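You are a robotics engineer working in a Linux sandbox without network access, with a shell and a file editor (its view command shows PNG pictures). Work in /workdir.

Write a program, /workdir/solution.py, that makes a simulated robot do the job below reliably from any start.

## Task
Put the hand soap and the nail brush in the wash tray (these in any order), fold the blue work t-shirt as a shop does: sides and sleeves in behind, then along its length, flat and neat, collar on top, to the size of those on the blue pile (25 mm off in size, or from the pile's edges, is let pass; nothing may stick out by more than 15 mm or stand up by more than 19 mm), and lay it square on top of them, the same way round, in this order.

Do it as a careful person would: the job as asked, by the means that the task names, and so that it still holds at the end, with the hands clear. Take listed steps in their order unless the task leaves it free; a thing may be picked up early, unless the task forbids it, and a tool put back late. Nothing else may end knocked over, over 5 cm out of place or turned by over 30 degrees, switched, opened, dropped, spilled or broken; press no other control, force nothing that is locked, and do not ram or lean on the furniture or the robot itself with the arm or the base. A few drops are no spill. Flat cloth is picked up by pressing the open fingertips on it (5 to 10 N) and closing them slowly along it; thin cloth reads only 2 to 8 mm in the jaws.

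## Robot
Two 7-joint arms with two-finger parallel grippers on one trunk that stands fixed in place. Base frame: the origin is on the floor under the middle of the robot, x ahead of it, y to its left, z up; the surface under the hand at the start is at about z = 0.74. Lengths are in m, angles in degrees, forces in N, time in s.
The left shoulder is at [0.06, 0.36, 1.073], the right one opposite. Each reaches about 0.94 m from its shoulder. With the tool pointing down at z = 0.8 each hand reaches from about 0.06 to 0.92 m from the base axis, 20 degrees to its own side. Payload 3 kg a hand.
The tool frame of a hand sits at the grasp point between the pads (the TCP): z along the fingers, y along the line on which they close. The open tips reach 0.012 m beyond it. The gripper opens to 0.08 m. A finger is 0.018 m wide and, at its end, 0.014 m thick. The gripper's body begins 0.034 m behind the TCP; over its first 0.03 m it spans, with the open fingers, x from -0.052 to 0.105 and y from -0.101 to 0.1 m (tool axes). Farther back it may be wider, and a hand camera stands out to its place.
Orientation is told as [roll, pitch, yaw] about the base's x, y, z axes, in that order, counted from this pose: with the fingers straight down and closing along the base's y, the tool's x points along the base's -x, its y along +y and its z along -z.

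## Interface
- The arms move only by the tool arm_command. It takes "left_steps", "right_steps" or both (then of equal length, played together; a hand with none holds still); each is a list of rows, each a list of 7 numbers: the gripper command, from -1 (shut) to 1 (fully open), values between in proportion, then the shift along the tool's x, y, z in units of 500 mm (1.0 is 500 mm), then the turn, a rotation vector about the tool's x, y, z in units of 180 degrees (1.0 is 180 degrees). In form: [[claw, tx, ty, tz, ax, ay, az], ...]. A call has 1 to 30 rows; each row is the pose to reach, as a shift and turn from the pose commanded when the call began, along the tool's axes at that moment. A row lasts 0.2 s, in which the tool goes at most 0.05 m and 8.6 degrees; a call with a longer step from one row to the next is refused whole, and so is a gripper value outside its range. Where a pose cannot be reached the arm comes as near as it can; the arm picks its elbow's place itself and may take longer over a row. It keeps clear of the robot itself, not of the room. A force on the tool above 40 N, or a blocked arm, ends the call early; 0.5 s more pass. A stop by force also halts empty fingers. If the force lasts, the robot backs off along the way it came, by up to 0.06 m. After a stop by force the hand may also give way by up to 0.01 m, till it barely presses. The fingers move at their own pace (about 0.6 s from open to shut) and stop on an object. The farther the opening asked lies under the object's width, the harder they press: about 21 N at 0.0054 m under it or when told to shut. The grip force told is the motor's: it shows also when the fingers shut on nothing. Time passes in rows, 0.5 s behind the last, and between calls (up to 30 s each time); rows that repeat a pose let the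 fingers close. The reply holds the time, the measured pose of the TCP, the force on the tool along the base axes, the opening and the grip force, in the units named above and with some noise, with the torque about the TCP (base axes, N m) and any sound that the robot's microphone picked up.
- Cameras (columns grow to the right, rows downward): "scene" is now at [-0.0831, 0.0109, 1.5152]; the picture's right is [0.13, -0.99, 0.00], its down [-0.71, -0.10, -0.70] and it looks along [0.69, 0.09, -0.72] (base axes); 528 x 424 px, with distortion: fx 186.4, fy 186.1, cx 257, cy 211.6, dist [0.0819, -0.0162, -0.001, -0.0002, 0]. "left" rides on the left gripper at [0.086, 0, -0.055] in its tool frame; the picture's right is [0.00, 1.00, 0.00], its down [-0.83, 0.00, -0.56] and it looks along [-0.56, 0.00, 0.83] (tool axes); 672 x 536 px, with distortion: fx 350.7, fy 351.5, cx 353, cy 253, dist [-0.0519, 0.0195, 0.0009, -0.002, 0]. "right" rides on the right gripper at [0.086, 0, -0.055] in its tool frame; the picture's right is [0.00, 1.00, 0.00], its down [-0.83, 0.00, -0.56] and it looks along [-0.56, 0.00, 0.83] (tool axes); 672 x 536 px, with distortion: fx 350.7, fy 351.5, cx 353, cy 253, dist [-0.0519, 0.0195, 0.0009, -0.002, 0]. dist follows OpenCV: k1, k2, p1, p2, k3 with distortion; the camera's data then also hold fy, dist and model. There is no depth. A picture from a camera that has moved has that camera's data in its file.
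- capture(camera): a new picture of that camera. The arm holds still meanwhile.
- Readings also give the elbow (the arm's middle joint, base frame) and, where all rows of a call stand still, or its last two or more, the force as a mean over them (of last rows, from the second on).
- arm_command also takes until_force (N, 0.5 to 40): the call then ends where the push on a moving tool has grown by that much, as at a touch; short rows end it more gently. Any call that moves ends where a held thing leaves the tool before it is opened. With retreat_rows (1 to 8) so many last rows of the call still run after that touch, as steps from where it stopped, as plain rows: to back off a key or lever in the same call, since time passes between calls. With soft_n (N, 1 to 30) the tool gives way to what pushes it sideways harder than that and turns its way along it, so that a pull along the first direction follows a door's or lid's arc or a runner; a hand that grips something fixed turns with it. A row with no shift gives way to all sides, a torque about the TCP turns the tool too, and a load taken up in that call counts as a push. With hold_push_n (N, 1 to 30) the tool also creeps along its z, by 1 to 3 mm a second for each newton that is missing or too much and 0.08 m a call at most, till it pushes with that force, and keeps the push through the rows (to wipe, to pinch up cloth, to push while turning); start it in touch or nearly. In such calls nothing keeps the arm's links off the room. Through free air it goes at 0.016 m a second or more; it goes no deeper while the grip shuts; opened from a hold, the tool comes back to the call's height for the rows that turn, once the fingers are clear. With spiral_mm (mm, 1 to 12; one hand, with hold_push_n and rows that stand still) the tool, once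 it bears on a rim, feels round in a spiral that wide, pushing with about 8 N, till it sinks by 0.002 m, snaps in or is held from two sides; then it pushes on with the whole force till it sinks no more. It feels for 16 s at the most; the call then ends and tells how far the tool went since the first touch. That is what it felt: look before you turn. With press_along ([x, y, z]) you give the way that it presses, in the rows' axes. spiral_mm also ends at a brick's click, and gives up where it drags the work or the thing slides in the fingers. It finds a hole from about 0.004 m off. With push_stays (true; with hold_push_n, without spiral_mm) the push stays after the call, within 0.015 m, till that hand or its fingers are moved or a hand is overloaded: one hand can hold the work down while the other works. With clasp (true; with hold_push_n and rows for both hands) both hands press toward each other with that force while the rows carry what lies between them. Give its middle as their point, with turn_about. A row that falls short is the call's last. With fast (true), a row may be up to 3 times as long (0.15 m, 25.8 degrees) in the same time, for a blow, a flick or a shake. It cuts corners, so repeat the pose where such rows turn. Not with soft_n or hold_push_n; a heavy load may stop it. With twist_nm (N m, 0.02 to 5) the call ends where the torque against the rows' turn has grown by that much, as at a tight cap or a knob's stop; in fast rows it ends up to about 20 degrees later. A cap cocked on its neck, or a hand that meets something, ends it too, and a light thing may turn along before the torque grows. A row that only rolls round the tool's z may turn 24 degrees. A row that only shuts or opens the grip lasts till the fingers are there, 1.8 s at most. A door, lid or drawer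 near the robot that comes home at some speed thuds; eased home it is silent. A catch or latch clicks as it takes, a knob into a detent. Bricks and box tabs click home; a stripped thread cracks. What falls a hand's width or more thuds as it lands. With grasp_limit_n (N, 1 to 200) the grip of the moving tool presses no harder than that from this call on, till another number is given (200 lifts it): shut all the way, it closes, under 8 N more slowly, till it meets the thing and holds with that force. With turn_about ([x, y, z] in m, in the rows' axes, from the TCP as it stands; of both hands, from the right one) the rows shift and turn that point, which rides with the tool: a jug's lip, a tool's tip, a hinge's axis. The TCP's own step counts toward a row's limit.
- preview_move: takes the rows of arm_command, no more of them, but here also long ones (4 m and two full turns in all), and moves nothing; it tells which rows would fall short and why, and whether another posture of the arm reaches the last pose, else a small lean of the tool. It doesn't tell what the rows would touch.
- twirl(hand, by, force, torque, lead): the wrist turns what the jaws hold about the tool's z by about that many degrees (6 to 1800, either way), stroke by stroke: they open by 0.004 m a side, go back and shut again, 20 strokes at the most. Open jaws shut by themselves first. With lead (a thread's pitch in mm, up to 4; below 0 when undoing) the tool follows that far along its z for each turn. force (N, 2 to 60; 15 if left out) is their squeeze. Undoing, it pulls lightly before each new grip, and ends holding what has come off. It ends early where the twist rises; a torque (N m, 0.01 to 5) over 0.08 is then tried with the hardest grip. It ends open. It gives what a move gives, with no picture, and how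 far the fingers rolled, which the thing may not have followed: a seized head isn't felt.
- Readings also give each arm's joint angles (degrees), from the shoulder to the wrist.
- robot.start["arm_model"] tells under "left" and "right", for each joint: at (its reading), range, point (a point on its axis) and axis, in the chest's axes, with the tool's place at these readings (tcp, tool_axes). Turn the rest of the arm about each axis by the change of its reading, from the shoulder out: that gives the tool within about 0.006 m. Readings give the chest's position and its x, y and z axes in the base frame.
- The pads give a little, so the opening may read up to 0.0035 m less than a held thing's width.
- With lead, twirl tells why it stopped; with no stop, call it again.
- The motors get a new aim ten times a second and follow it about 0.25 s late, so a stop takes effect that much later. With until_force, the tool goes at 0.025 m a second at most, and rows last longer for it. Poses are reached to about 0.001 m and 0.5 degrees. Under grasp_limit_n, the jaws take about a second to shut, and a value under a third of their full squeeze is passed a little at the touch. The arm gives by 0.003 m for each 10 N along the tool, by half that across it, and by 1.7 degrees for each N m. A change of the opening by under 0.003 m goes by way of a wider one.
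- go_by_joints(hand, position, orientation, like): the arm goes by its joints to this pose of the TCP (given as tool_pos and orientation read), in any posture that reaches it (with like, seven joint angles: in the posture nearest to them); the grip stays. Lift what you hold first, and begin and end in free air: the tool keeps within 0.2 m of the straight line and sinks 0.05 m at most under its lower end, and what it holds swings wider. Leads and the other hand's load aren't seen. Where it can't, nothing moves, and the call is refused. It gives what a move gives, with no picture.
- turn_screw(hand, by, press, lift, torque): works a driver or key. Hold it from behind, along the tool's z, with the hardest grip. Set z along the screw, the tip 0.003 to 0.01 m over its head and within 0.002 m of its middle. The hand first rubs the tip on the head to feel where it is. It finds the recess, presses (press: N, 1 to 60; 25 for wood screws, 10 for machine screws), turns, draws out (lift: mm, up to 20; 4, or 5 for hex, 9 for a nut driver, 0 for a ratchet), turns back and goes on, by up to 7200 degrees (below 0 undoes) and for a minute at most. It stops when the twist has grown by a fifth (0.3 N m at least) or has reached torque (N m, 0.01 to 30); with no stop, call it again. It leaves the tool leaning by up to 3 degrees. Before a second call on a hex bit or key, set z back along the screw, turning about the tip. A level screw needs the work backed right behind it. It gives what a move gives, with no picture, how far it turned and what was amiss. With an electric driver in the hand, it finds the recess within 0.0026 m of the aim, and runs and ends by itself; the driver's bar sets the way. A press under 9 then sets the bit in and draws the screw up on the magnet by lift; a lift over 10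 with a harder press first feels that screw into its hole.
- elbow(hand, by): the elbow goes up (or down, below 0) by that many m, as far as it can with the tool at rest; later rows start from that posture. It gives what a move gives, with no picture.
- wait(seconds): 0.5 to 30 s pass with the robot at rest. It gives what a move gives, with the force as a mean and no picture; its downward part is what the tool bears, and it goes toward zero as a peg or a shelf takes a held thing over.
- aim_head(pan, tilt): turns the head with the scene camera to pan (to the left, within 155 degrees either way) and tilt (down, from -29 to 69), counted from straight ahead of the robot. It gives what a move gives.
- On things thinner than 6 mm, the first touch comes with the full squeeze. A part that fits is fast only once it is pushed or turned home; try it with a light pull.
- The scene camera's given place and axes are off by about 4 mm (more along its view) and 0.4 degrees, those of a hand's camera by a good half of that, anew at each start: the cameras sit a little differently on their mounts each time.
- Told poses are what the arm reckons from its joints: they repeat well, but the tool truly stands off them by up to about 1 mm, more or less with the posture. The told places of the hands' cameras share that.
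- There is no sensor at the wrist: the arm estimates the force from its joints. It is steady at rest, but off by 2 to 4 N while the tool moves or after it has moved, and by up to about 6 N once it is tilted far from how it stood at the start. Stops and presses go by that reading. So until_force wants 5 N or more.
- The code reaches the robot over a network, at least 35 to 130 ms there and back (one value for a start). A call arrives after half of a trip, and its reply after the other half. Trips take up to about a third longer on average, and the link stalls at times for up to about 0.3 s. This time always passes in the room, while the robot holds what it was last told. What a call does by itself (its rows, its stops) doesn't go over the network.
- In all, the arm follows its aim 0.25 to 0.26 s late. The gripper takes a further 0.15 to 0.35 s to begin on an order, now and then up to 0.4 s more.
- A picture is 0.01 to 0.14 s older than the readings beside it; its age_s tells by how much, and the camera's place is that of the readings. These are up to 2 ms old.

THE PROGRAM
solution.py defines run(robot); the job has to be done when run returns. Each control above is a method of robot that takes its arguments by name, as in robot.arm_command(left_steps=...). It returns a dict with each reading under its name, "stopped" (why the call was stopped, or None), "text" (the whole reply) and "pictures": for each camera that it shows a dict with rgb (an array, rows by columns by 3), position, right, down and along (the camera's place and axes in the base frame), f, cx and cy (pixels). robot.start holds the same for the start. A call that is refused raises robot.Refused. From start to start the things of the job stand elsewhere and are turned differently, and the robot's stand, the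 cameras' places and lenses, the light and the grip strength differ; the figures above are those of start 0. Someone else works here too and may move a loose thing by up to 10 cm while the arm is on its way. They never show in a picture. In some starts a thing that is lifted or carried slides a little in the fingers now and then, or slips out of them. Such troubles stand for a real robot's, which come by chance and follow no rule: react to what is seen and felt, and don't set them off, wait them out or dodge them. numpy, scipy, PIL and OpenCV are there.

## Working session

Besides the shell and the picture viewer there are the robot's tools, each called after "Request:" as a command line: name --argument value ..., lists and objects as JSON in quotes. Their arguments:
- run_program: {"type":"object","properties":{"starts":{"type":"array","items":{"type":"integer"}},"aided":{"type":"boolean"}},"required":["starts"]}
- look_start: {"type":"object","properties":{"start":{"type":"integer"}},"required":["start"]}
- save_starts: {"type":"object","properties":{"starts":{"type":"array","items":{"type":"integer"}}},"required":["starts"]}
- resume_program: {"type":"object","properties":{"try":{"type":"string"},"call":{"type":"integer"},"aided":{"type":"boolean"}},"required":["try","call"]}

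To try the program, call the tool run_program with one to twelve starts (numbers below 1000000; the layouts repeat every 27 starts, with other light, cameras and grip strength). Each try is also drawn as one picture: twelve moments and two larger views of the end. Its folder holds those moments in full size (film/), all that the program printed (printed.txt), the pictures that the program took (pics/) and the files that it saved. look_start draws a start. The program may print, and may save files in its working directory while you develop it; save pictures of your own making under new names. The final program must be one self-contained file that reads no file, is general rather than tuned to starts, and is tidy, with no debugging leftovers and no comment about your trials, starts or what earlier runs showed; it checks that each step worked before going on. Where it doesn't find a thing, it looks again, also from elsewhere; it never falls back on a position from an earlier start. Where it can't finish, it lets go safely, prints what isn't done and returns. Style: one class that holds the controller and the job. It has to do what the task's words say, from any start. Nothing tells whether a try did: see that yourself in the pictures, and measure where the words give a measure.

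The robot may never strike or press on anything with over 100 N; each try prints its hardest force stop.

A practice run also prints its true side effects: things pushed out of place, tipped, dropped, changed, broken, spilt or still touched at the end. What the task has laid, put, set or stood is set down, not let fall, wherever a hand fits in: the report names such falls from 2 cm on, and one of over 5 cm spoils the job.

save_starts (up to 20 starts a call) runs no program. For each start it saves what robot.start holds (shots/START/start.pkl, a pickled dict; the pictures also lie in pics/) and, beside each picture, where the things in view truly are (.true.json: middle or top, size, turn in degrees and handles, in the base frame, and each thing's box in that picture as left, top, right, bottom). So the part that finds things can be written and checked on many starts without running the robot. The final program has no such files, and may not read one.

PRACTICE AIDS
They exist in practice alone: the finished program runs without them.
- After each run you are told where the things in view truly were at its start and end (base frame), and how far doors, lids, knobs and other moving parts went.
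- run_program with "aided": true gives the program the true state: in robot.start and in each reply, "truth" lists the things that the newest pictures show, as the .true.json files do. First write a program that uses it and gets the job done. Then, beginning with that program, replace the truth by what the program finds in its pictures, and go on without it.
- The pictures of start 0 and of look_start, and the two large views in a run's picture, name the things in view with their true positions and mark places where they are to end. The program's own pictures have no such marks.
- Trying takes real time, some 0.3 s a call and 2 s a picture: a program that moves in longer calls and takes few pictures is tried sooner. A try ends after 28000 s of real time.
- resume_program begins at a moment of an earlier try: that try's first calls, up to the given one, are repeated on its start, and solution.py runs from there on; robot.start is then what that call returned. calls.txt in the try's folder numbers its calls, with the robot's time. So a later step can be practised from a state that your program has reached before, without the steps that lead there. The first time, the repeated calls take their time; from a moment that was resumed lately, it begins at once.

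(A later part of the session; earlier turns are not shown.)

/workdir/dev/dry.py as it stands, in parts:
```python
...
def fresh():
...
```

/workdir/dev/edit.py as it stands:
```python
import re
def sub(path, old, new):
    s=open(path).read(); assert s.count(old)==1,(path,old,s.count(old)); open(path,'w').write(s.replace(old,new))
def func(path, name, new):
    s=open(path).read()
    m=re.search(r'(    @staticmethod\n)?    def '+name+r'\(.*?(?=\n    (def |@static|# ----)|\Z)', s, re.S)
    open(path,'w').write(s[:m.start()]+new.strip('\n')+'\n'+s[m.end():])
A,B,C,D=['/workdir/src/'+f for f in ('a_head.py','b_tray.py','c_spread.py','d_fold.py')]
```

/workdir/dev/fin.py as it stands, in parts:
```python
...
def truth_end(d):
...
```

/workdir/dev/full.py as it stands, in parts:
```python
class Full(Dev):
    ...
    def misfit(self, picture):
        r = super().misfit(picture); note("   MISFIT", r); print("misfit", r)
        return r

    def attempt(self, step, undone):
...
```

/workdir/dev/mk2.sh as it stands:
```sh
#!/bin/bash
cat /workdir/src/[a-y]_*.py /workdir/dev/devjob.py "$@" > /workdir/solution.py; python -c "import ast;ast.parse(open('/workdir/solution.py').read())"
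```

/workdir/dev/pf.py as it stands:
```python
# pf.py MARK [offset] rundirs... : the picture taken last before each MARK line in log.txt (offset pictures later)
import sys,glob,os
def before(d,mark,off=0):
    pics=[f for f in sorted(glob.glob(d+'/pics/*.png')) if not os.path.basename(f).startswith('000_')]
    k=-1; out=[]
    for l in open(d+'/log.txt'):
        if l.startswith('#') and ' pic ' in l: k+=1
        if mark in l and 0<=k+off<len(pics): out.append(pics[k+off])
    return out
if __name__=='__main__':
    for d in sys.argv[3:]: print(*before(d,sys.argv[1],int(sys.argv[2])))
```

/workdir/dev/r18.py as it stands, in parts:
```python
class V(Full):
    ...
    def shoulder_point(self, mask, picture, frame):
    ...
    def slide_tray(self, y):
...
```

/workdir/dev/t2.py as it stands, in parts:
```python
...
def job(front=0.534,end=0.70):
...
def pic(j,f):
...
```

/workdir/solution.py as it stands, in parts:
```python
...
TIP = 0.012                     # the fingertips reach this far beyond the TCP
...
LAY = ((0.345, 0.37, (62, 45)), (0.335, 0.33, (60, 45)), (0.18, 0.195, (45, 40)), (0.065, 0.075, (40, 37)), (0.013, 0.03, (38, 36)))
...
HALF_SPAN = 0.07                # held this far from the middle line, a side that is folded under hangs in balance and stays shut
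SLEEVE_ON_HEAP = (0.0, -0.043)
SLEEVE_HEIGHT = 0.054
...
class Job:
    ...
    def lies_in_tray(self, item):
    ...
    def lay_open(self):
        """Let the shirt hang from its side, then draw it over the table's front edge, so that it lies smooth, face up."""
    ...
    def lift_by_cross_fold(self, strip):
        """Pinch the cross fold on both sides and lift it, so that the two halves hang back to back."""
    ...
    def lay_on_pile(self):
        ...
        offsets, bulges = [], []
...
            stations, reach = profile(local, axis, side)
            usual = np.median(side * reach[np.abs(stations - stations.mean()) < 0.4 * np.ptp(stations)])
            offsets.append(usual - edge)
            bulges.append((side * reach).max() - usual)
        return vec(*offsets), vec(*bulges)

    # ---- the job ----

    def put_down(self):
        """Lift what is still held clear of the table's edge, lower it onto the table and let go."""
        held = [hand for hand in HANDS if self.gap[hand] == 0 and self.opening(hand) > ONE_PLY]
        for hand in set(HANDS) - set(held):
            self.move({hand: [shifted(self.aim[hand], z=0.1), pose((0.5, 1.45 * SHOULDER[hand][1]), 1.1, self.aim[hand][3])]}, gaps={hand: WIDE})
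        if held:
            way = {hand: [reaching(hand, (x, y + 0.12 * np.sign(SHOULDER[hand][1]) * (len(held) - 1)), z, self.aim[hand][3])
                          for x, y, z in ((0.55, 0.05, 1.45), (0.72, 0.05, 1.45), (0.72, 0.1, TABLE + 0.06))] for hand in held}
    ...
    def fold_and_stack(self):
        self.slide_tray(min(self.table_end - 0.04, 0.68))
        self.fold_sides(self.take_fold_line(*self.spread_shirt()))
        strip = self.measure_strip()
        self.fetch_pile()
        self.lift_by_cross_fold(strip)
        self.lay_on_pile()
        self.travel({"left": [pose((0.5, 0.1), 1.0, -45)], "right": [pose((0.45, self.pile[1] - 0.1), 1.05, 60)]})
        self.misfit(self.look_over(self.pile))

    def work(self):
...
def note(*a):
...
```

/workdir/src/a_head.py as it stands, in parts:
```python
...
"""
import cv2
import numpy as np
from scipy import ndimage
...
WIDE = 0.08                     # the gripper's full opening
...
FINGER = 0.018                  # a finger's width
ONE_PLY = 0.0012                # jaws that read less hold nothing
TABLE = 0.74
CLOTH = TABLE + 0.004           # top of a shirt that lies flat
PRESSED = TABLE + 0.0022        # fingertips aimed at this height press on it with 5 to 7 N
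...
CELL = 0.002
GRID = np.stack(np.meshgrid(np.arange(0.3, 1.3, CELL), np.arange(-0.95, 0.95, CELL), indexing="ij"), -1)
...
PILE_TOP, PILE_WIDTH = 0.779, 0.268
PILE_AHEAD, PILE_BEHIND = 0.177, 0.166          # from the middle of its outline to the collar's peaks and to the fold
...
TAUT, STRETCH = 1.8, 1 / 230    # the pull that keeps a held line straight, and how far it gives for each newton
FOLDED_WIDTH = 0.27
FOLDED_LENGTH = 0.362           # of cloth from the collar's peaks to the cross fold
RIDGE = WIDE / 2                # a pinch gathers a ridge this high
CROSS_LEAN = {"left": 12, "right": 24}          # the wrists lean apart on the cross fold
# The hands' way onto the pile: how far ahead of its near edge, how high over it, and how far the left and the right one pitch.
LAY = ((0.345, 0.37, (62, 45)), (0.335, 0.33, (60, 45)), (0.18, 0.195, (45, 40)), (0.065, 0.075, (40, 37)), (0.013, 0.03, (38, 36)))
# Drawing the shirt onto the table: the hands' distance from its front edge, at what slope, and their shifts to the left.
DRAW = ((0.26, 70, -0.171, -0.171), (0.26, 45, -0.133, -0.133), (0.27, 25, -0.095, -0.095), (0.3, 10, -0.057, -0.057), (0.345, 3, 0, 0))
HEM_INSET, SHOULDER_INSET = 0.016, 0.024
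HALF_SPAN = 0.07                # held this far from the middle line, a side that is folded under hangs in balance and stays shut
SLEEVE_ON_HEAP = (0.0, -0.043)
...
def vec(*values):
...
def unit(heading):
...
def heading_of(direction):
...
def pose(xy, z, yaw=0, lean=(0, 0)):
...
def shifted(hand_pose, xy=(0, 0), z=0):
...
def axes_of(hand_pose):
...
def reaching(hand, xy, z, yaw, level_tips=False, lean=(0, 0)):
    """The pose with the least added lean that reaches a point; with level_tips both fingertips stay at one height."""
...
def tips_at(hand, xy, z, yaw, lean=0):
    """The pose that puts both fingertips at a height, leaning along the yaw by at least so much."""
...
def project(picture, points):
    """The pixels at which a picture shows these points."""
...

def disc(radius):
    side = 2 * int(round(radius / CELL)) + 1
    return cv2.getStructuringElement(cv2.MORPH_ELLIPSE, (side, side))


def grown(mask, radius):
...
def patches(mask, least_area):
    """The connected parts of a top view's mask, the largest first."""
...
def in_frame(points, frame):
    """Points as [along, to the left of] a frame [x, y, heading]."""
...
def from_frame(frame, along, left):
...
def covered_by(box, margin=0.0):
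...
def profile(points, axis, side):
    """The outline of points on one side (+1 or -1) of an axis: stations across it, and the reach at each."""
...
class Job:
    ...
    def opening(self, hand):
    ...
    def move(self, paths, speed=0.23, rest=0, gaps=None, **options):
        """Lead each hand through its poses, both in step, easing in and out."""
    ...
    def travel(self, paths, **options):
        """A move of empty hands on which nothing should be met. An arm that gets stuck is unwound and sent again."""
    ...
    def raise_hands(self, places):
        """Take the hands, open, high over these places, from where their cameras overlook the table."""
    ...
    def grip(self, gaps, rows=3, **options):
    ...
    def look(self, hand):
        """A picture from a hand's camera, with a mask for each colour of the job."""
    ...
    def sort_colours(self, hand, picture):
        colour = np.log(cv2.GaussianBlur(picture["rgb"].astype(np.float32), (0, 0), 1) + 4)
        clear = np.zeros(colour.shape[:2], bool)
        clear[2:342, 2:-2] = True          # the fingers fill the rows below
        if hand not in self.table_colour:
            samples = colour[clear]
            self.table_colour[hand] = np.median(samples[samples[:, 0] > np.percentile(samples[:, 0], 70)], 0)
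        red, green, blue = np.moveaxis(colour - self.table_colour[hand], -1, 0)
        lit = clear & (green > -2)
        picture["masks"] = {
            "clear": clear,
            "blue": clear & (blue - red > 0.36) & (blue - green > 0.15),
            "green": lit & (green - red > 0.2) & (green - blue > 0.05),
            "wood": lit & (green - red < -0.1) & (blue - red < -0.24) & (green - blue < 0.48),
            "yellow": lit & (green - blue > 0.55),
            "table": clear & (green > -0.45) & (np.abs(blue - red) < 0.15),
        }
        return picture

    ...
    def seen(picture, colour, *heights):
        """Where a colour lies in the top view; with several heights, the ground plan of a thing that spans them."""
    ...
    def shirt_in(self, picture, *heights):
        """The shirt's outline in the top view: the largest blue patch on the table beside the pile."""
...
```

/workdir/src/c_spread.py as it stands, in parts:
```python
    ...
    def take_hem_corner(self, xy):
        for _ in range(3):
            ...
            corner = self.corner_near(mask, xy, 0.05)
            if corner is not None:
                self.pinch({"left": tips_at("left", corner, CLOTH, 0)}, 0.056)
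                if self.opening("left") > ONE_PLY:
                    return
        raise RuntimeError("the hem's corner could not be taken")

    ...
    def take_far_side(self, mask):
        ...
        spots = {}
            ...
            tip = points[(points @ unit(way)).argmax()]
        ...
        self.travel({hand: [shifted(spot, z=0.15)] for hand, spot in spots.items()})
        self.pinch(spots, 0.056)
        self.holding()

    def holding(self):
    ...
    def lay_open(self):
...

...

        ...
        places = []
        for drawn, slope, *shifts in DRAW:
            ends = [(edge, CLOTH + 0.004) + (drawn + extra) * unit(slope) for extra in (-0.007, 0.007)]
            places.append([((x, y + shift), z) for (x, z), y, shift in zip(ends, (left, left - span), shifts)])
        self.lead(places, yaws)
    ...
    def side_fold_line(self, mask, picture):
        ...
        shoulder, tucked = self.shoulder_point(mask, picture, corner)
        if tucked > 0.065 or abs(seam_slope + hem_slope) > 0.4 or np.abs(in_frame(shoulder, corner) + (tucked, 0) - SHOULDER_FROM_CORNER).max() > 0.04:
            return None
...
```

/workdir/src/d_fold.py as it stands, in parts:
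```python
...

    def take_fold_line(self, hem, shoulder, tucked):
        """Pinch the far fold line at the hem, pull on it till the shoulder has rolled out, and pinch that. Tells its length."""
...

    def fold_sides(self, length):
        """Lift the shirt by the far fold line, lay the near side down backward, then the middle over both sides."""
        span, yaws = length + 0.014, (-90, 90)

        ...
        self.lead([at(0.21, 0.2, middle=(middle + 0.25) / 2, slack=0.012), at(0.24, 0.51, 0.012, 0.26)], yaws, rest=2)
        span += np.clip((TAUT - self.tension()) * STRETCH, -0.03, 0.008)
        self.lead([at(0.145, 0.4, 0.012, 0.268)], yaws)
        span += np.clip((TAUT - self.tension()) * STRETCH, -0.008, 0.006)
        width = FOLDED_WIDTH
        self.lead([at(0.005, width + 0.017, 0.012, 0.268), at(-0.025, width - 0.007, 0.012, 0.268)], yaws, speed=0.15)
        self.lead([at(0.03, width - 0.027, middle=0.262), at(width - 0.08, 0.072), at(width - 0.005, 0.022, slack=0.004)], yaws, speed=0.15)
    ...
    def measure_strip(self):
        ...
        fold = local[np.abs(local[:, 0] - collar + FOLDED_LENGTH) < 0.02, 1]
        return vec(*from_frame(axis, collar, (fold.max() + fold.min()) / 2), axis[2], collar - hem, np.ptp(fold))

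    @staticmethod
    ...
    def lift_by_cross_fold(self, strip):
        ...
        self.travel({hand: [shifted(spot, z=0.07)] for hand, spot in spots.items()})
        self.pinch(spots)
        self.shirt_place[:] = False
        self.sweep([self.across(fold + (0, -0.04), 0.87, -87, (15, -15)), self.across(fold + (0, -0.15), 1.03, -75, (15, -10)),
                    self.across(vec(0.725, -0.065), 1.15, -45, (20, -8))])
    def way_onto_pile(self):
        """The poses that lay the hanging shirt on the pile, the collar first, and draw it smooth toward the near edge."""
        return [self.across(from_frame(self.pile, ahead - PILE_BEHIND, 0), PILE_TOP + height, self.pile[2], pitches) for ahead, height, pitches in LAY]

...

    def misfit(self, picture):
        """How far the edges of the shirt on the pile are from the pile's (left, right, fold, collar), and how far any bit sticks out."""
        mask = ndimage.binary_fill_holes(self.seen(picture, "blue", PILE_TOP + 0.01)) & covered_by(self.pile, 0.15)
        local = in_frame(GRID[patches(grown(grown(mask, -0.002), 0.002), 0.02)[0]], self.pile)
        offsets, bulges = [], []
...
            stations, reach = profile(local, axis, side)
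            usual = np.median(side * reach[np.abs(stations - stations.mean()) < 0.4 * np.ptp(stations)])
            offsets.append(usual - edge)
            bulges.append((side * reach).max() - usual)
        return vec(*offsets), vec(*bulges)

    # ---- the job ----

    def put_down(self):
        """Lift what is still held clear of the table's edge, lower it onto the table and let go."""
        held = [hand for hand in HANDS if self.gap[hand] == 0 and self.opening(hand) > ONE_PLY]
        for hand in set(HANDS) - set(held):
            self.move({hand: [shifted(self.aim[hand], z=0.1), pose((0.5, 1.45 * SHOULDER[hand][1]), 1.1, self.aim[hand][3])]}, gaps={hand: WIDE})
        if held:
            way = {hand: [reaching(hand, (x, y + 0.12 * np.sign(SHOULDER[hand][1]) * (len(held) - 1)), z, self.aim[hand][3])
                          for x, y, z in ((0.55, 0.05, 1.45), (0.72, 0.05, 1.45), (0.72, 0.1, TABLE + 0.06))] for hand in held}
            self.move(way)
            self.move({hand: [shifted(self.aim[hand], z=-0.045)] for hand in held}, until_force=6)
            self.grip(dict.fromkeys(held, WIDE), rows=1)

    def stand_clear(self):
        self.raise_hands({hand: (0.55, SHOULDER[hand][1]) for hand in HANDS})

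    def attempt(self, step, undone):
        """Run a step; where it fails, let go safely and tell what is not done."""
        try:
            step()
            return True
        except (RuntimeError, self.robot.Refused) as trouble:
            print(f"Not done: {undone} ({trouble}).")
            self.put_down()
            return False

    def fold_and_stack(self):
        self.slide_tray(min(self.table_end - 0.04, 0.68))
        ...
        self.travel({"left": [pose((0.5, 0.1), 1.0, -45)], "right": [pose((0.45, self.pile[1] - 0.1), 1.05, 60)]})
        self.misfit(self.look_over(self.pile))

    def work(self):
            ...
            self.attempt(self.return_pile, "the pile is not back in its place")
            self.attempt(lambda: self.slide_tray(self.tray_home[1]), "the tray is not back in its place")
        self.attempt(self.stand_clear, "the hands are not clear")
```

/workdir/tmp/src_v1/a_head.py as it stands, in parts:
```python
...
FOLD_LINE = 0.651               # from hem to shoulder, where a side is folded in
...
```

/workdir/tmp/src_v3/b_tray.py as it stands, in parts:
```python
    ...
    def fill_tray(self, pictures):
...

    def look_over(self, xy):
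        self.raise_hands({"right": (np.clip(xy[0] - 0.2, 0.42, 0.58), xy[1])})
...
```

View /workdir/tmp/c.png

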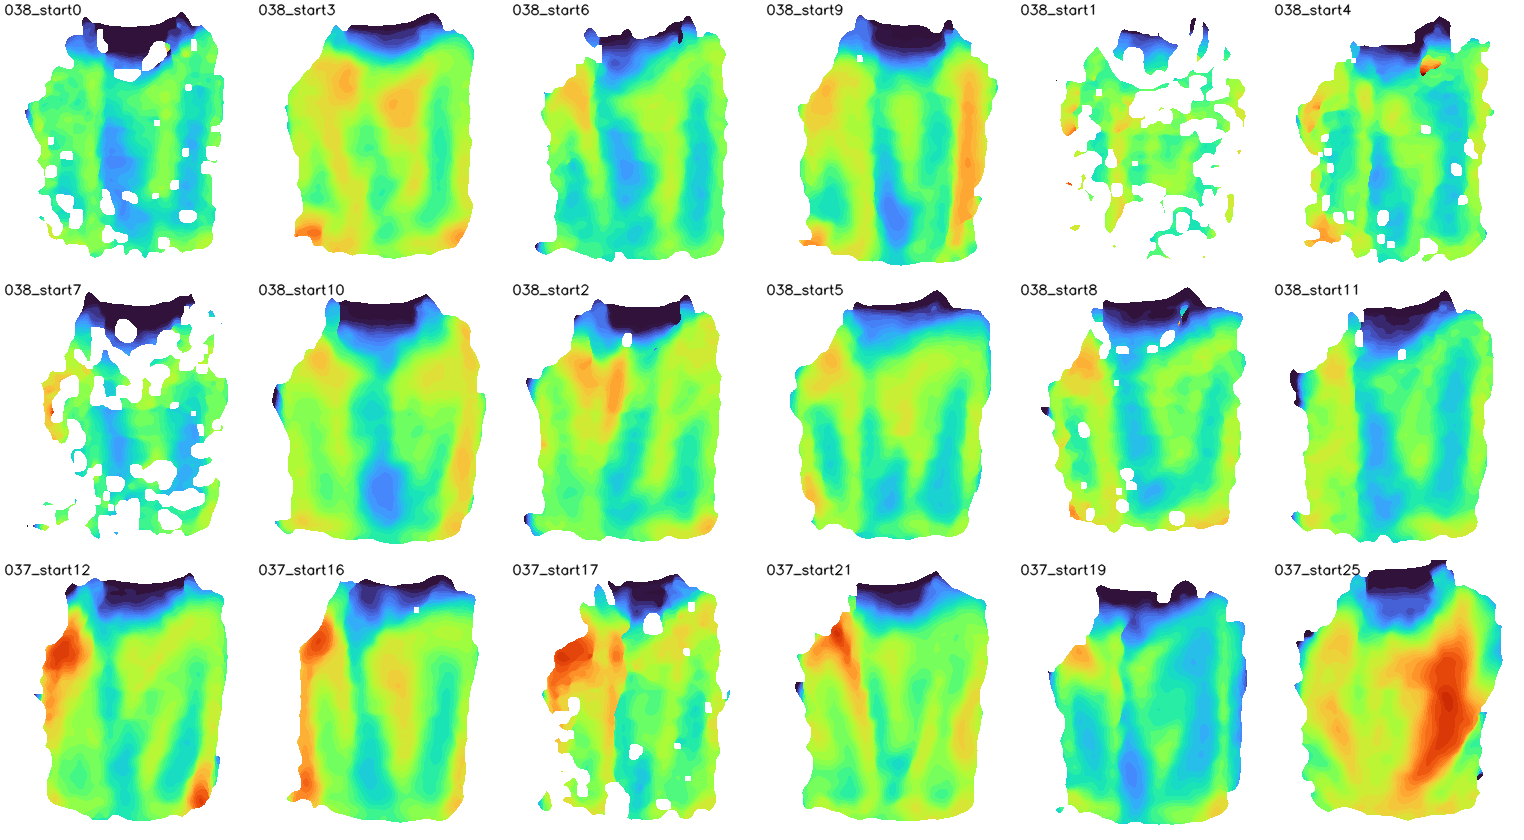

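```bash
cd /workdir; cat > tmp/t.py <<'EOF'
import sys; sys.path.insert(0,'/workdir/dev')
from t2 import *
def cam(p):
    A=axes_of(p); return dict(position=p[:3]+A@vec(0.086,0,-0.055),right=A@vec(0,1,0),down=A@vec(-0.83,0,-0.56),along=A@vec(-0.56,0,0.83),f=350.7,fy=351.5,cx=353,cy=253,dist=[-0.0519,0.0195,0.0009,-0.002,0])
pile=vec(0.621,-0.337,35)
C=np.array([[*from_frame(pile,a,b),0.805] for a in (-0.18,0.185) for b in (-0.155,0.155)])
for z in (1.08,1.11,1.14,1.17):
  for lean in (-10,-18,-26,-32):
    best=None
    for back in np.arange(-0.25,0.1,0.01):
        m=min(min(c.min()-10,662-c.max(),r.min()-10,335-r.max()) for s in (-0.07,0.07) for c,r in [project(cam(pose(from_frame(pile,back,s),z,35,lean*unit(35))),C)])
        if best is None or m>best[0]: best=(round(float(m)),round(back,2))
    print(z,lean,best,end=' | ')
  print()
EOF
python tmp/t.py; sed -n 1,60p dev/ik.py
```

```text
1.08 -10 (-19, np.float64(-0.03)) | 1.08 -18 (-25, np.float64(0.02)) | 1.08 -26 (-22, np.float64(0.08)) | 1.08 -32 (-36, np.float64(0.09)) | 
1.11 -10 (-4, np.float64(-0.03)) | 1.11 -18 (-11, np.float64(0.02)) | 1.11 -26 (-5, np.float64(0.08)) | 1.11 -32 (-27, np.float64(0.09)) | 
1.14 -10 (7, np.float64(-0.03)) | 1.14 -18 (1, np.float64(0.02)) | 1.14 -26 (4, np.float64(0.08)) | 1.14 -32 (-18, np.float64(0.09)) | 
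1.17 -10 (16, np.float64(-0.04)) | 1.17 -18 (12, np.float64(0.02)) | 1.17 -26 (14, np.float64(0.09)) | 1.17 -32 (-11, np.float64(0.09)) | 
import sys,pickle; sys.path.insert(0,'/workdir/dev')
from t2 import *
from scipy.optimize import least_squares
S=pickle.load(open('/workdir/shots/0/start.pkl','rb')); M=S['arm_model']; CH=np.array(S['chest position'])
def joints(h): return [dict(zip(('at','range','point','axis'),v)) for v in zip(*(M[h][k] for k in ('at','range','point','axis')))]
def fk(h,q):
    R=np.eye(3); t=np.zeros(3)
    for j,a in zip(joints(h),q):
        r=Rotation.from_rotvec(np.radians(a-j['at'])*np.array(j['axis'])).as_matrix(); p=np.array(j['point'])
        t=t+R@(p-r@p); R=R@r
    return R@np.array(M[h]['tcp'])+t+CH, R@np.array(M[h]['tool_axes']).T
def ik(h,p,q0,q3):
    def f(q):
        x,A=fk(h,q); return np.r_[(x-p[:3])*5,turn_between(A,axes_of(p)),(q[2]-q3)/60]
    r=least_squares(f,q0); return r.x.round(),round(r.cost,5)
if __name__=='__main__':
    print([j['range'] for j in joints('right')])
    for hd in (31,35):
      for pitch in (30,45):
        for sw in (0,-10):
            pile=vec(0.621,-0.337,hd); m=from_frame(pile,0.015-PILE_BEHIND,-0.072)
            t=Rotation.from_euler("yz",(-pitch,hd+sw),degrees=True)*Rotation.from_euler("zx",(90,24),degrees=True)
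            p=vec(*m,0.809,*angles_of(t,hd+90))
            print(hd,pitch,sw,*[ik('right',p,[-50,30,30,130,50,45,-200],q3)[0][[0,4,5,6]] for q3 in (0,20,35)])
    print(fk('right',S['right_joint angles']))
    for m,z,hd,ps in (((0.69,0.1),1.03,-75,(15,-10)),((0.68,-0.08),1.15,-45,(20,5)),((0.72,-0.07),1.15,-45,(25,-5)),((0.73,-0.06),1.15,-45,(25,-12)),((0.72,-0.18),1.16,-5,(42,25)),((0.74,-0.17),1.16,-5,(45,15))):
        k=Job.across(vec(*m),z,hd,ps); print(m,ps,k['left'][3:].round(),round(spare_reach('left',k['left']),3),ik('right',k['right'],[0,10,20,110,10,50,-40],15))
```

```bash
cd /workdir; python - <<'EOF'
import glob,re
for d in sorted(glob.glob('runs/03[478]_start*')):
    L=open(d+'/log.txt').read().split('\n'); out=[]
    for k,l in enumerate(L):
        if 'pinch>grip' in l:
            v=[]
            for m in L[k+1:k+5]:
                if m.startswith('#'): break
                x=re.search(r'^ +([lr]) .* op (\S+)',m)
                if x: v.append(x[1]+str(round(float(x[2])*1000,1)))
            out.append('/'.join(v))
    print(d[6:],*out,end=' | ')
EOF
echo; grep -h "STOP stopped.*limit" runs/03[78]_start*/log.txt | cut -c1-80; grep -c UNWIND runs/03[78]_start*/log.txt | tr '\n' ' ' | sed 's/runs.//g; s/.log.txt//g'
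```

```text
34_start0 l3.7 l6.1/r6.1 l8.5/r7.1 | 34_start1 l3.3 l5.1/r4.2 l7.2/r8.4 | 34_start10 l7.3 l4.5/r6.5 l8.0/r8.5 | 34_start11 l2.9 l4.0/r6.5 l7.9/r7.6 | 34_start2 l4.8 l3.8/r4.5 l6.6/r6.3 l8.8/r7.3 | 34_start3 l4.0 l4.0/r4.0 l4.6/r7.3 | 34_start4 l3.4 l4.7/r6.2 l8.4/r7.7 | 34_start5 l3.4 l4.6/r6.0 l8.3/r8.7 | 34_start6 l4.0 l4.4/r4.8 l6.4/r8.4 | 34_start7 l3.4 l4.4/r8.6 | 34_start8 l4.1 l4.9/r4.5 l4.1/r4.9 l7.0/r8.3 | 34_start9 l4.0 l3.4/r4.0 l4.2/r4.2 l7.1/r6.5 | 37_start12 l3.6 l4.3/r5.3 l6.7/r7.2 | 37_start13 l3.4 l5.3/r4.8 l6.7/r7.7 | 37_start14 l5.6 l5.9/r6.7 l7.0/r6.7 | 37_start15 l3.4 l4.8/r5.0 l6.7/r6.3 | 37_start16 l3.4 l6.1/r7.6 l7.2/r8.0 | 37_start17 l3.4 l4.3/r4.9 l7.2/r7.0 | 37_start18 l3.8 l4.6/r4.9 l7.7/r6.8 | 37_start19 l4.2 l4.2/r4.4 l6.8/r3.6 l4.4/r7.0 l8.8/r7.0 | 37_start20 l3.6 l4.4/r6.2 l8.0/r7.6 | 37_start21 l4.1 l4.6/r6.4 l7.2/r6.7 | 37_start22 l3.7 l4.8/r6.1 l7.8/r8.2 | 37_start25 l4.2 l2.7/r3.8 l4.2/r6.8 l6.1/r6.8 | 38_start0 l3.7 l6.8 r4.8 l8.8/r8.2 | 38_start1 l3.3 l4.5 r4.5 l6.6/r7.8 | 38_start10 l3.5 l4.7 r6.3 l7.3/r6.5 | 38_start11 l3.2 l5.0 r4.3 l6.5/r7.9 | 38_start2 l5.5 l4.9 r7.3 l7.6/r8.7 | 38_start3 l5.0 l5.9 r6.3 l8.6/r8.9 | 38_start4 l3.4 l4.3 r4.7 l8.1/r8.1 | 38_start5 l3.4 l5.0 r4.8 l6.7/r7.3 | 38_start6 l4.4 l4.8 r5.2 l7.2/r8.0 | 38_start7 l3.8 l4.6 r4.4 l6.8/r8.4 | 38_start8 l3.4 l4.7 r5.0 l7.9/r8.8 | 38_start9 l4.0 l4.6 r6.9 l7.6/r6.9 | 
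#133 t=282.9 r=2321 return_pile>shove  STOP stopped in row 16 (right hand): the 
#21 t=36.4 r=45 pick>grip  STOP stopped in row 1 (right hand): the force on the 
#176 t=382.5 r=2874 return_pile>shove  STOP stopped in row 8 (right hand): the f
#138 t=294.5 r=2662 return_pile>shove  STOP stopped in row 13 (right hand): the 
#93 t=178.8 r=1202 fetch_pile>drag_pile  STOP stopped in row 7 (right hand): the
037_start12:4 037_start13:4 037_start14:4 037_start15:4 037_start16:4 037_start17:2 037_start18:4 037_start19:4 037_start20:4 037_start21:4 037_start22:4 037_start25:4 038_start0:2 038_start1:2 038_start10:2 038_start11:2 038_start2:2 038_start3:2 038_start4:2 038_start5:2 038_start6:2 038_start7:2 038_start8:1 038_start9:2 
```

```bash
cd /workdir; grep -l "pick>grip  STOP" runs/037_start*/log.txt; grep -B12 -A22 "pick>grip  STOP" $(grep -l "pick>grip  STOP" runs/037_start*/log.txt) | grep -v "own_corners\|TEXT\| q \[\|true pile" | cut -c1-130
```

```text
runs/037_start18/log.txt
#17 t=32.0 r=40 stow>pick  
      r [ 0.603 -0.279  0.871] [81.  0.  0.] op 0.08 F [-0.4, 0.1, 0.0] 
      l [0.5   0.522 1.08 ] [ 0.  0. -0.] op 0.0797 F [0.5, 0.0, -0.3] 
   spot nail brush [ 0.607 -0.279 81.254  0.083  0.032]
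#19 t=33.6 r=43 stow>pick  
      r [ 0.607 -0.278  0.789] [81.  0.  0.] op 0.05 F [-0.7, -0.4, 1.2] 
#20 t=35.4 r=44 stow>pick {'until_force': 8} 
      r [ 0.607 -0.279  0.759] [81. -0. -0.] op 0.05 F [-0.7, 0.3, 0.5] 
#21 t=36.4 r=45 pick>grip  STOP stopped in row 1 (right hand): the force on the tool passed its limit 
      r [ 0.607 -0.279  0.759] [81. -0. -0.] op 0.0314 F [-1.4, -0.7, -0.2] 
#22 t=38.5 r=49 stow>carry  
      r [ 0.604 -0.161  0.779] [90.  0.  0.] op 0.0308 F [0.1, 0.4, 0.8] 
#23 t=39.7 r=50 stow>carry {'until_force': 6} STOP stopped in row 2 (right hand): the force on the tool changed by as muc
      r [ 0.605 -0.162  0.772] [90.  0.  0.] op 0.0308 F [-0.7, -0.5, 0.5]  OFF [ 0.001 -0.     0.019 -0.     0.2    0.1  ]
#24 t=41.5 r=52 carry>grip  
      r [ 0.604 -0.162  0.772] [90.  0.  0.] op 0.0458 F [-0.6, 0.0, -0.2] 
#25 t=43.6 r=53 fill_tray>stow  
      r [ 0.605 -0.162  1.   ] [90.  0.  0.] op 0.0458 F [0.0, -1.0, -0.9] 
   spot nail brush [  0.605  -0.162 -90.      0.081   0.031]
#27 t=48.2 r=58 stow>pick  
      l [ 0.607 -0.163  0.872] [-90.  -0.  -0.] op 0.0797 F [-1.1, -0.3, -1.7] 
      r [ 0.499 -0.521  1.08 ] [90.  0.  0.] op 0.0458 F [-0.4, 0.5, -0.5] 
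   spot nail brush [  0.601  -0.159 -90.      0.083   0.031]
#29 t=49.7 r=61 stow>pick  
```

```bash
cd /workdir; cp -r src tmp/src_v4; cat > tmp/e.py <<'EOF'
import sys; sys.path.insert(0,'dev')
from edit import *
sub(A,'FOLDED_WIDTH = 0.27\nFOLDED_LENGTH = 0.362 ','FOLD_LINE = 0.618               # the length of a side fold when it is taut\nFOLDED_WIDTH = 0.258\nFOLDED_LENGTH = 0.358 ')
sub(A,'HALF_SPAN = 0.07 ','HALF_SPAN = 0.067')
sub(A,'RIDGE = WIDE / 2                # a pinch gathers a ridge this high\n','')
sub(A,'ONE_PLY = 0.0012                # jaws that read less hold nothing\n','ONE_PLY, TWO_PLY, FOUR_PLY = 0.0012, 0.003, 0.0052      # the least that the jaws read on so many layers of cloth\n')
sub(A,'''# Drawing the shirt onto the table: the hands' distance from its front edge, at what slope, and their shifts to the left.
DRAW = ((0.26, 70, -0.171, -0.171), (0.26, 45, -0.133, -0.133), (0.27, 25, -0.095, -0.095), (0.3, 10, -0.057, -0.057), (0.345, 3, 0, 0))
''','''# Drawing the shirt onto the table: the hands' distance from its front edge, at what slope, and how far they have yet to go left.
DRAW = ((0.26, 70, 0.171), (0.26, 45, 0.133), (0.27, 25, 0.095), (0.3, 10, 0.057), (0.345, 3, 0))
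''')
sub(C,'for drawn, slope, *shifts in DRAW:','for drawn, slope, rest in DRAW:')
sub(C,'[((x, y + shift), z) for (x, z), y, shift in zip(ends, (left, left - span), shifts)]','[((x, y - rest), z) for (x, z), y in zip(ends, (left, left - span))]')
func(A,'pinch','''
    def pinch(self, spots, gap=WIDE, least=ONE_PLY, tries=3):
        """Press the open fingertips on flat cloth and shut them along it. Tells whether each hand has caught enough."""
        for _ in range(tries):
            self.travel({hand: [shifted(spot, z=0.05), shifted(spot, z=0.016)] for hand, spot in spots.items()}, gaps=dict.fromkeys(spots, gap))
            self.move({hand: [spot] for hand, spot in spots.items()}, speed=0.06)
            self.grip(dict.fromkeys(spots, 0), rows=1)
            spots = {hand: shifted(spot, z=-0.0008) for hand, spot in spots.items() if self.opening(hand) < least}
            if not spots:
                return True
            self.grip(dict.fromkeys(spots, gap), rows=1)
        return False
''')
sub(C,'''            if corner is not None:
                self.pinch({"left": tips_at("left", corner, CLOTH, 0)}, 0.056)
                if self.opening("left") > ONE_PLY:
                    return
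''','''            if corner is not None and self.pinch({"left": tips_at("left", corner, CLOTH, 0)}, 0.056, tries=1):
                return
''')
sub(C,'''        self.pinch(spots, 0.056)
        self.holding()
''','''        if not self.pinch(spots, 0.056):
            raise RuntimeError("the shirt's far side could not be taken")
''')
sub(C,'if tucked > 0.065 or abs(seam_slope + hem_slope) > 0.4 or','if tucked > 0.05 or abs(seam_slope + hem_slope) > 0.3 or')
func(D,'take_fold_line','''
    def take_fold_end(self, hand, xy, yaw):
        spot = tips_at(hand, xy, PRESSED - 0.001, yaw)
        self.travel({hand: [shifted(spot, z=0.12)]})
        if not self.pinch({hand: spot}, least=TWO_PLY):
            raise RuntimeError("the side fold could not be pinched")

    def take_fold_line(self, hem, shoulder, tucked):
        """Pinch the far fold line at the hem, pull on it till the shoulder has rolled out, and pinch that. Tells the length held."""
        heading = heading_of(hem - shoulder)
        grasp = hem - HEM_INSET * unit(heading)
        self.travel({"right": [pose((0.55, shoulder[1] + 0.05), 1.2)]})
        self.take_fold_end("left", grasp, heading - 180)
        for _ in range(2):
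            pull = min(2 * tucked + 0.03, self.tray[1] - 0.13 - grasp[1])
            if tucked < 0.011 or pull < 0.02:
                break
            grasp = grasp + pull * unit(heading)
            self.travel({"left": [tips_at("left", grasp, CLOTH + 0.008, heading - 180)]}, speed=0.12)
            picture = self.look("right")
            shoulder, tucked = self.shoulder_point(self.shirt_in(picture, CLOTH), picture, vec(*grasp, heading - 180))
            if shoulder is None:
                raise RuntimeError("the shoulder is not to be seen")
        self.take_fold_end("right", shoulder + SHOULDER_INSET * unit(heading), heading)
        return FOLD_LINE - tucked
''')
sub(D,'    def fold_sides(self, length):','    def fold_sides(self, span):')
sub(D,'span, yaws = length + 0.014, (-90, 90)','width, yaws = FOLDED_WIDTH, (-90, 90)')
sub(D,'        width = FOLDED_WIDTH\n','')
sub(D,'STRETCH, -0.03, 0.008)','STRETCH, -0.03, 0.01)')
sub(D,'''        return vec(*from_frame(axis, collar, (fold.max() + fold.min()) / 2), axis[2], collar - hem, np.ptp(fold))
''','''        if len(fold) == 0 or abs(np.ptp(fold) - FOLDED_WIDTH) > 0.045 or collar - hem < FOLD_LINE:
            raise RuntimeError("the sides do not lie folded in")
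        return vec(*from_frame(axis, collar, (fold.max() + fold.min()) / 2), axis[2], collar - hem, np.ptp(fold))
''')
sub(D,'''        self.pinch(spots)
        self.shirt_place[:] = False
''','''        if not self.pinch(spots, least=FOUR_PLY):
            raise RuntimeError("the cross fold could not be pinched")
        self.shirt_place[:] = False
''')
sub(D,'from_frame(self.pile, ahead - PILE_BEHIND, 0)','from_frame(self.pile, ahead - PILE_BEHIND, LAY_LEFT)')
sub(A,'# Drawing the shirt onto','LAY_LEFT = 0.006                # the hanging shirt trails to the right of the hands\n# Drawing the shirt onto')
func(D,'misfit','''
    def misfit(self, picture):
        """How far the stack's edges (left, right, fold, collar) are from where the pile's are, and how far any bit sticks out of the straight ones."""
        mask = ndimage.binary_fill_holes(self.seen(picture, "blue", PILE_TOP + 0.012)) & covered_by(self.pile, 0.15)
        local = in_frame(GRID[patches(grown(grown(mask, -0.002), 0.002), 0)[0]], self.pile)
        offsets, bulges = [], []
        for axis, side, edge in ((1, 1, PILE_WIDTH / 2), (1, -1, PILE_WIDTH / 2), (0, -1, PILE_BEHIND), (0, 1, PILE_AHEAD - 0.015)):
            stations, reach = profile(local, axis, side)
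            usual = np.median(side * reach[np.abs(stations - stations.mean()) < 0.4 * np.ptp(stations)])
            offsets.append(usual - edge)
            bulges.append((side * reach).max() - usual)
        return vec(*offsets), vec(*bulges[:3])

    def relief(self, pictures):
        """The cells of the stack's top, and for each the height at which the pictures agree best on its weave."""
        cells = GRID[covered_by(self.pile, 0.03)]
        cells = np.stack(np.meshgrid(*(np.arange(low, high, CELL) for low, high in zip(cells.min(0), cells.max(0))), indexing="ij"), -1)
        layers = []
        for picture in pictures:
            grey = np.log(picture["rgb"].astype(np.float32).mean(2) + 5)
            weave = blurred(grey, 0.9) - blurred(grey, 4)
            shown = ndimage.binary_erosion(ndimage.binary_fill_holes(picture["masks"]["blue"]), iterations=2)
            layers.append(np.dstack([shown * weave / np.sqrt(blurred(weave ** 2, 5) + 1e-4), shown]).astype(np.float32))
        heights, scores = np.arange(PILE_TOP - 0.01, PILE_TOP + 0.07, 0.001), []
        for z in heights:
            cast = [cv2.remap(layer, *project(picture, np.dstack([cells, np.full(cells.shape[:2], z)])), cv2.INTER_LINEAR)
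                    for layer, picture in zip(layers, pictures)]
            pairs = list(permutations(cast, 2))
            alike, strength = sum(a[..., 0] * b[..., 0] for a, b in pairs), sum((a[..., 0] * b[..., 1]) ** 2 for a, b in pairs)
            scores.append(blurred(alike, 3.5) / (blurred(strength, 3.5) + 0.3))
        best = np.max(scores, 0)
        sure = grown(best > 0.6 * np.percentile(best, 85), -0.004)
        return cells[sure], heights[np.argmax(scores, 0)][sure]

    def side_by_side(self):
        """Three pictures of the stack, from places across its width."""
        pictures = []
        for left in (0.075, 0, -0.075):
            self.travel({"right": [reaching("right", from_frame(self.pile, -0.1, left), 1.14, self.pile[2])]})
            pictures.append(self.look("right"))
        return pictures
''')
sub(A,'import cv2\n','from itertools import permutations\n\nimport cv2\n')
sub(A,'def disc(radius):','def blurred(layer, pixels):\n    return cv2.GaussianBlur(layer, (0, 0), pixels)\n\n\ndef disc(radius):')
sub(A,'cv2.GaussianBlur(picture["rgb"].astype(np.float32), (0, 0), 1)','blurred(picture["rgb"].astype(np.float32), 1)')
sub(D,'''        self.misfit(self.look_over(self.pile))
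''','''        self.raise_hands({"right": (0.42, self.pile[1])})
''')
EOF
python tmp/e.py
cat > tmp/t.py <<'EOF'
import sys,re,time; sys.path.insert(0,'/workdir/dev')
from t2 import *
from pf import before
from fin import truth_end
def cam(p):
    A=axes_of(p); return dict(position=p[:3]+A@vec(0.086,0,-0.055),right=A@vec(0,1,0),down=A@vec(-0.83,0,-0.56),along=A@vec(-0.56,0,0.83),f=350.7,fy=351.5,cx=353,cy=253,dist=[-0.0519,0.0195,0.0009,-0.002,0])
for pile in (vec(0.621,-0.337,35),vec(0.85,-0.55,-14),vec(0.85,-0.55,14),vec(0.78,-0.41,0)):
  C=np.array([[*from_frame(pile,a,b),0.805] for a in (-0.18,0.185) for b in (-0.155,0.155)])
  for s in (0.075,-0.075):
    p=reaching('right',from_frame(pile,-0.1,s),1.14,pile[2]); c,r=project(cam(p),C); print(p[3:].round(),c.min().round(),c.max().round(),r.min().round(),r.max().round(),end=' | ')
  print()
for d in [f'runs/038_start{s}' for s in (0,3,6,9,1,4,7,10,2,5,8,11)]:
    j=job(); ps=[pic(j,f) for f in before(d,'STEREO')[:3]]; j.pile=vec(*truth_end(d),0.35,0.28); t=time.time()
    c,h=j.relief(ps); top=re.findall(r"'top_z': ([\d.]+)",open(d+'/log.txt').read())[-1]
    print(d[9:],round(len(h)*CELL**2,3),((np.percentile(h,(99,99.7,100))-np.median(h))*1000).round(),round((float(top)-0.803)*1000),round(time.time()-t,1))
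EOF
python tmp/t.py
```

```text
[35.  0.  0.] 113.0 436.0 29.0 312.0 | [35.  0.  0.] 269.0 590.0 29.0 312.0 | 
[-14.   0.   0.] 113.0 436.0 29.0 312.0 | [-14.   0.   0.] 269.0 590.0 29.0 312.0 | 
[14.  0.  0.] 113.0 436.0 29.0 312.0 | [14.  6. -2.] 287.0 640.0 -8.0 294.0 | 
[0. 0. 0.] 113.0 436.0 29.0 312.0 | [0. 0. 0.] 269.0 590.0 29.0 312.0 | 
start0 0.095 [ 8. 10. 18.] 14 0.7
start3 0.09 [11. 14. 15.] 16 0.7
start6 0.091 [14. 15. 15.] 16 0.7
start9 0.093 [14. 15. 15.] 20 0.7
start1 0.09 [15. 19. 22.] 12 0.7
start4 0.092 [15. 17. 27.] 18 0.7
start7 0.093 [15. 18. 30.] 17 0.7
start10 0.097 [11. 12. 13.] 17 0.7
start2 0.091 [13. 14. 14.] 16 0.7
start5 0.093 [12. 13. 15.] 20 0.7
start8 0.093 [13. 14. 16.] 22 0.7
start11 0.094 [11. 13. 13.] 14 0.7
```

```bash
cd /workdir; cat > tmp/e.py <<'EOF'
import sys; sys.path.insert(0,'dev')
from edit import *
sub(D,'''    # ---- the job ----
''','''    def check_stack(self):
        self.travel({"left": [pose((0.5, 0.1), 1.0, -45)], "right": [pose((0.45, self.pile[1] - 0.1), 1.05, 60)]})
        self.raise_hands({"right": (0.45, self.pile[1] - 0.05)})
        pictures = self.side_by_side()
        offsets, bulges = self.misfit(pictures[1])
        heights = self.relief(pictures)[1]
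        measures = vec(np.abs(offsets).max(), bulges.max(), np.percentile(heights, 99.7) - np.median(heights))
        report = "its edges are within {:.0f} mm of the pile's, it sticks out by {:.0f} mm and stands up by {:.0f} mm".format(*1000 * measures)
        if (measures > LET_PASS).any():
            raise RuntimeError(report)
        print(f"The shirt lies on the pile: {report}.")

    # ---- the job ----
''')
sub(D,'''        self.travel({"left": [pose((0.5, 0.1), 1.0, -45)], "right": [pose((0.45, self.pile[1] - 0.1), 1.05, 60)]})
        self.raise_hands({"right": (0.42, self.pile[1])})
''','''        self.check_stack()
''')
sub(A,'SLEEVE_ON_HEAP =','LET_PASS = (0.0255, 0.0155, 0.0195)             # off the pile\'s edges, sticking out, standing up\nSLEEVE_ON_HEAP =')
EOF
python tmp/e.py
cat > dev/r19.py <<'EOF'


class V(Full):
    def unwind(self, hand, position):
        super().unwind(hand, position); self.calls += 1
    def shoulder_point(self, mask, picture, frame):
        r = super().shoulder_point(mask, picture, frame); note("   TUCK", r); print("tuck", round(r[1], 3), end=" "); return r
    def measure_strip(self):
        r = Job.measure_strip(self); note("   STRIP", r); print("strip", r[3:])
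        return r
    def side_by_side(self):
        r = super().side_by_side(); note("   SIDES", self.pile); return r
    def top(self):
        t = self.robot.capture(camera="scene")["truth"]; t = t["things"] if isinstance(t, dict) else t; self.calls += 1
        note(f"#{self.calls} pic scene")
        return [round(1000 * (x["top_z"] - 0.779)) for x in t if "own_corners" in x]
    def check_stack(self):
        try: super().check_stack()
        except RuntimeError as e: print("OFF", e)
        tops = [self.top()]
        press = (8, 14)[self.n % 2]
        for along, left, yaw in ((0.11, 0.095, 0), (-0.14, 0.09, 90), (-0.14, -0.09, 90), (0.08, -0.105, 0)):
            spot = pose(from_frame(self.pile, along, left), PILE_TOP + 0.022, self.pile[2] + yaw)
            self.travel({"right": [shifted(spot, z=0.07), shifted(spot, z=0.04)]}, gaps={"right": 0.02})
            self.move({"right": [shifted(spot, z=-0.006)]}, until_force=press); z = self.aim["right"][2]
            self.travel({"right": [shifted(spot, z=0.07)]})
            tops.append((round(1000 * (z - TIP - PILE_TOP)), *self.top()))
        print("pats", press, *tops)
        self.raise_hands({"right": (0.45, self.pile[1] - 0.05)})
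        p = self.side_by_side(); h = self.relief(p)[1]; print("after", round(1000 * (np.percentile(h, 99.7) - np.median(h))), self.top())


def run(robot):
    global FOLDED_WIDTH, HALF_SPAN, LAY
    j = V(robot); j.n = n = int(round(robot.start["left_tool_pos"][0] * 1e4) + round(robot.start["right_tool_pos"][1] * 1e4))
    FOLDED_WIDTH, HALF_SPAN = ((0.258, 0.067), (0.252, 0.067), (0.258, 0.063))[n // 2 % 3]
    note("VARIANT", FOLDED_WIDTH, HALF_SPAN); print("variant", FOLDED_WIDTH, HALF_SPAN, end=" ")
    j.work()
EOF
sed -i 's/r = super().misfit(picture); note("   MISFIT", r); print("misfit", r)/r = super().misfit(picture); note("   MISFIT", r); print("misfit", *(1000 * np.concatenate(r)).round().astype(int))/' dev/full.py
dev/mk2.sh dev/full.py dev/r19.py
cat > tmp/t.py <<'EOF'
import sys; sys.path.insert(0,'/workdir/dev')
import dry,t2
from dry import *
from pf import before
j=fresh(); j.aim={'left':pose((0.74,0.15),0.76),'right':pose((0.77,-0.15),0.89,180)}
j.lay_open(); j.tray=vec(0.69,0.66,0)
j.aim={'left':pose((0.55,0.15),1.25),'right':pose((0.55,-0.5),1.25)}
j.look=lambda h:None; j.shirt_in=lambda *a:None; j.shoulder_point=lambda *a:(vec(0.72,-0.11),0.0)
j.fold_sides(j.take_fold_line(vec(0.79,0.40),vec(0.72,-0.17),0.03))
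j.opening=lambda h:0.007
j.pile=vec(0.621,-0.337,35,0.35,0.28); j.shirt_place=np.zeros(3)
j.lift_by_cross_fold(vec(0.69,-0.105,-90,0.68,0.275)); j.lay_on_pile(); j.side_by_side()
# items in the tray at the end, and the outline check
for s in (12,13,14,17,18,19,21,25):
    d=f'runs/037_start{s}'; j=job(); fs=[f for f in sorted(glob.glob(d+'/pics/*_left.png'))]
    p=pic(j,fs[-1]); j.tray=j.spot(p,'wash tray'); its=[j.spot(p,n) for n in ('hand soap','nail brush')]
    print(s,[None if i is None else bool(j.lies_in_tray(i)) for i in its],end=' ')
EOF
python tmp/t.py; python -m pyflakes solution.py 2>/dev/null | head
```

```text
['fold_sides', 'let_go'] right step 0.033 turn 0.0 spare -0.0 [ 0.807 -0.064  0.852 90.     0.     0.   ]
12 [True, True] 13 [True, True] 14 [True, True] 17 [True, True] 18 [True, True] 19 [True, True] 21 [True, True] 25 [True, True] 
```

```bash
cd /workdir; cat > tmp/e.py <<'EOF'
import sys; sys.path.insert(0,'dev')
from edit import *
sub(B,'''    def look_over(self, xy):''','''    def return_tray(self):
        self.slide_tray(self.tray_home[1])
        self.fill_tray([self.look("left")])

    def look_over(self, xy):''')
sub(D,'''self.attempt(lambda: self.slide_tray(self.tray_home[1]), "the tray is not back in its place")''','''self.attempt(self.return_tray, "the tray is not back in its place with both things in it")''')
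EOF
python tmp/e.py; dev/mk2.sh dev/full.py dev/r19.py
```

```text
(no output)
```

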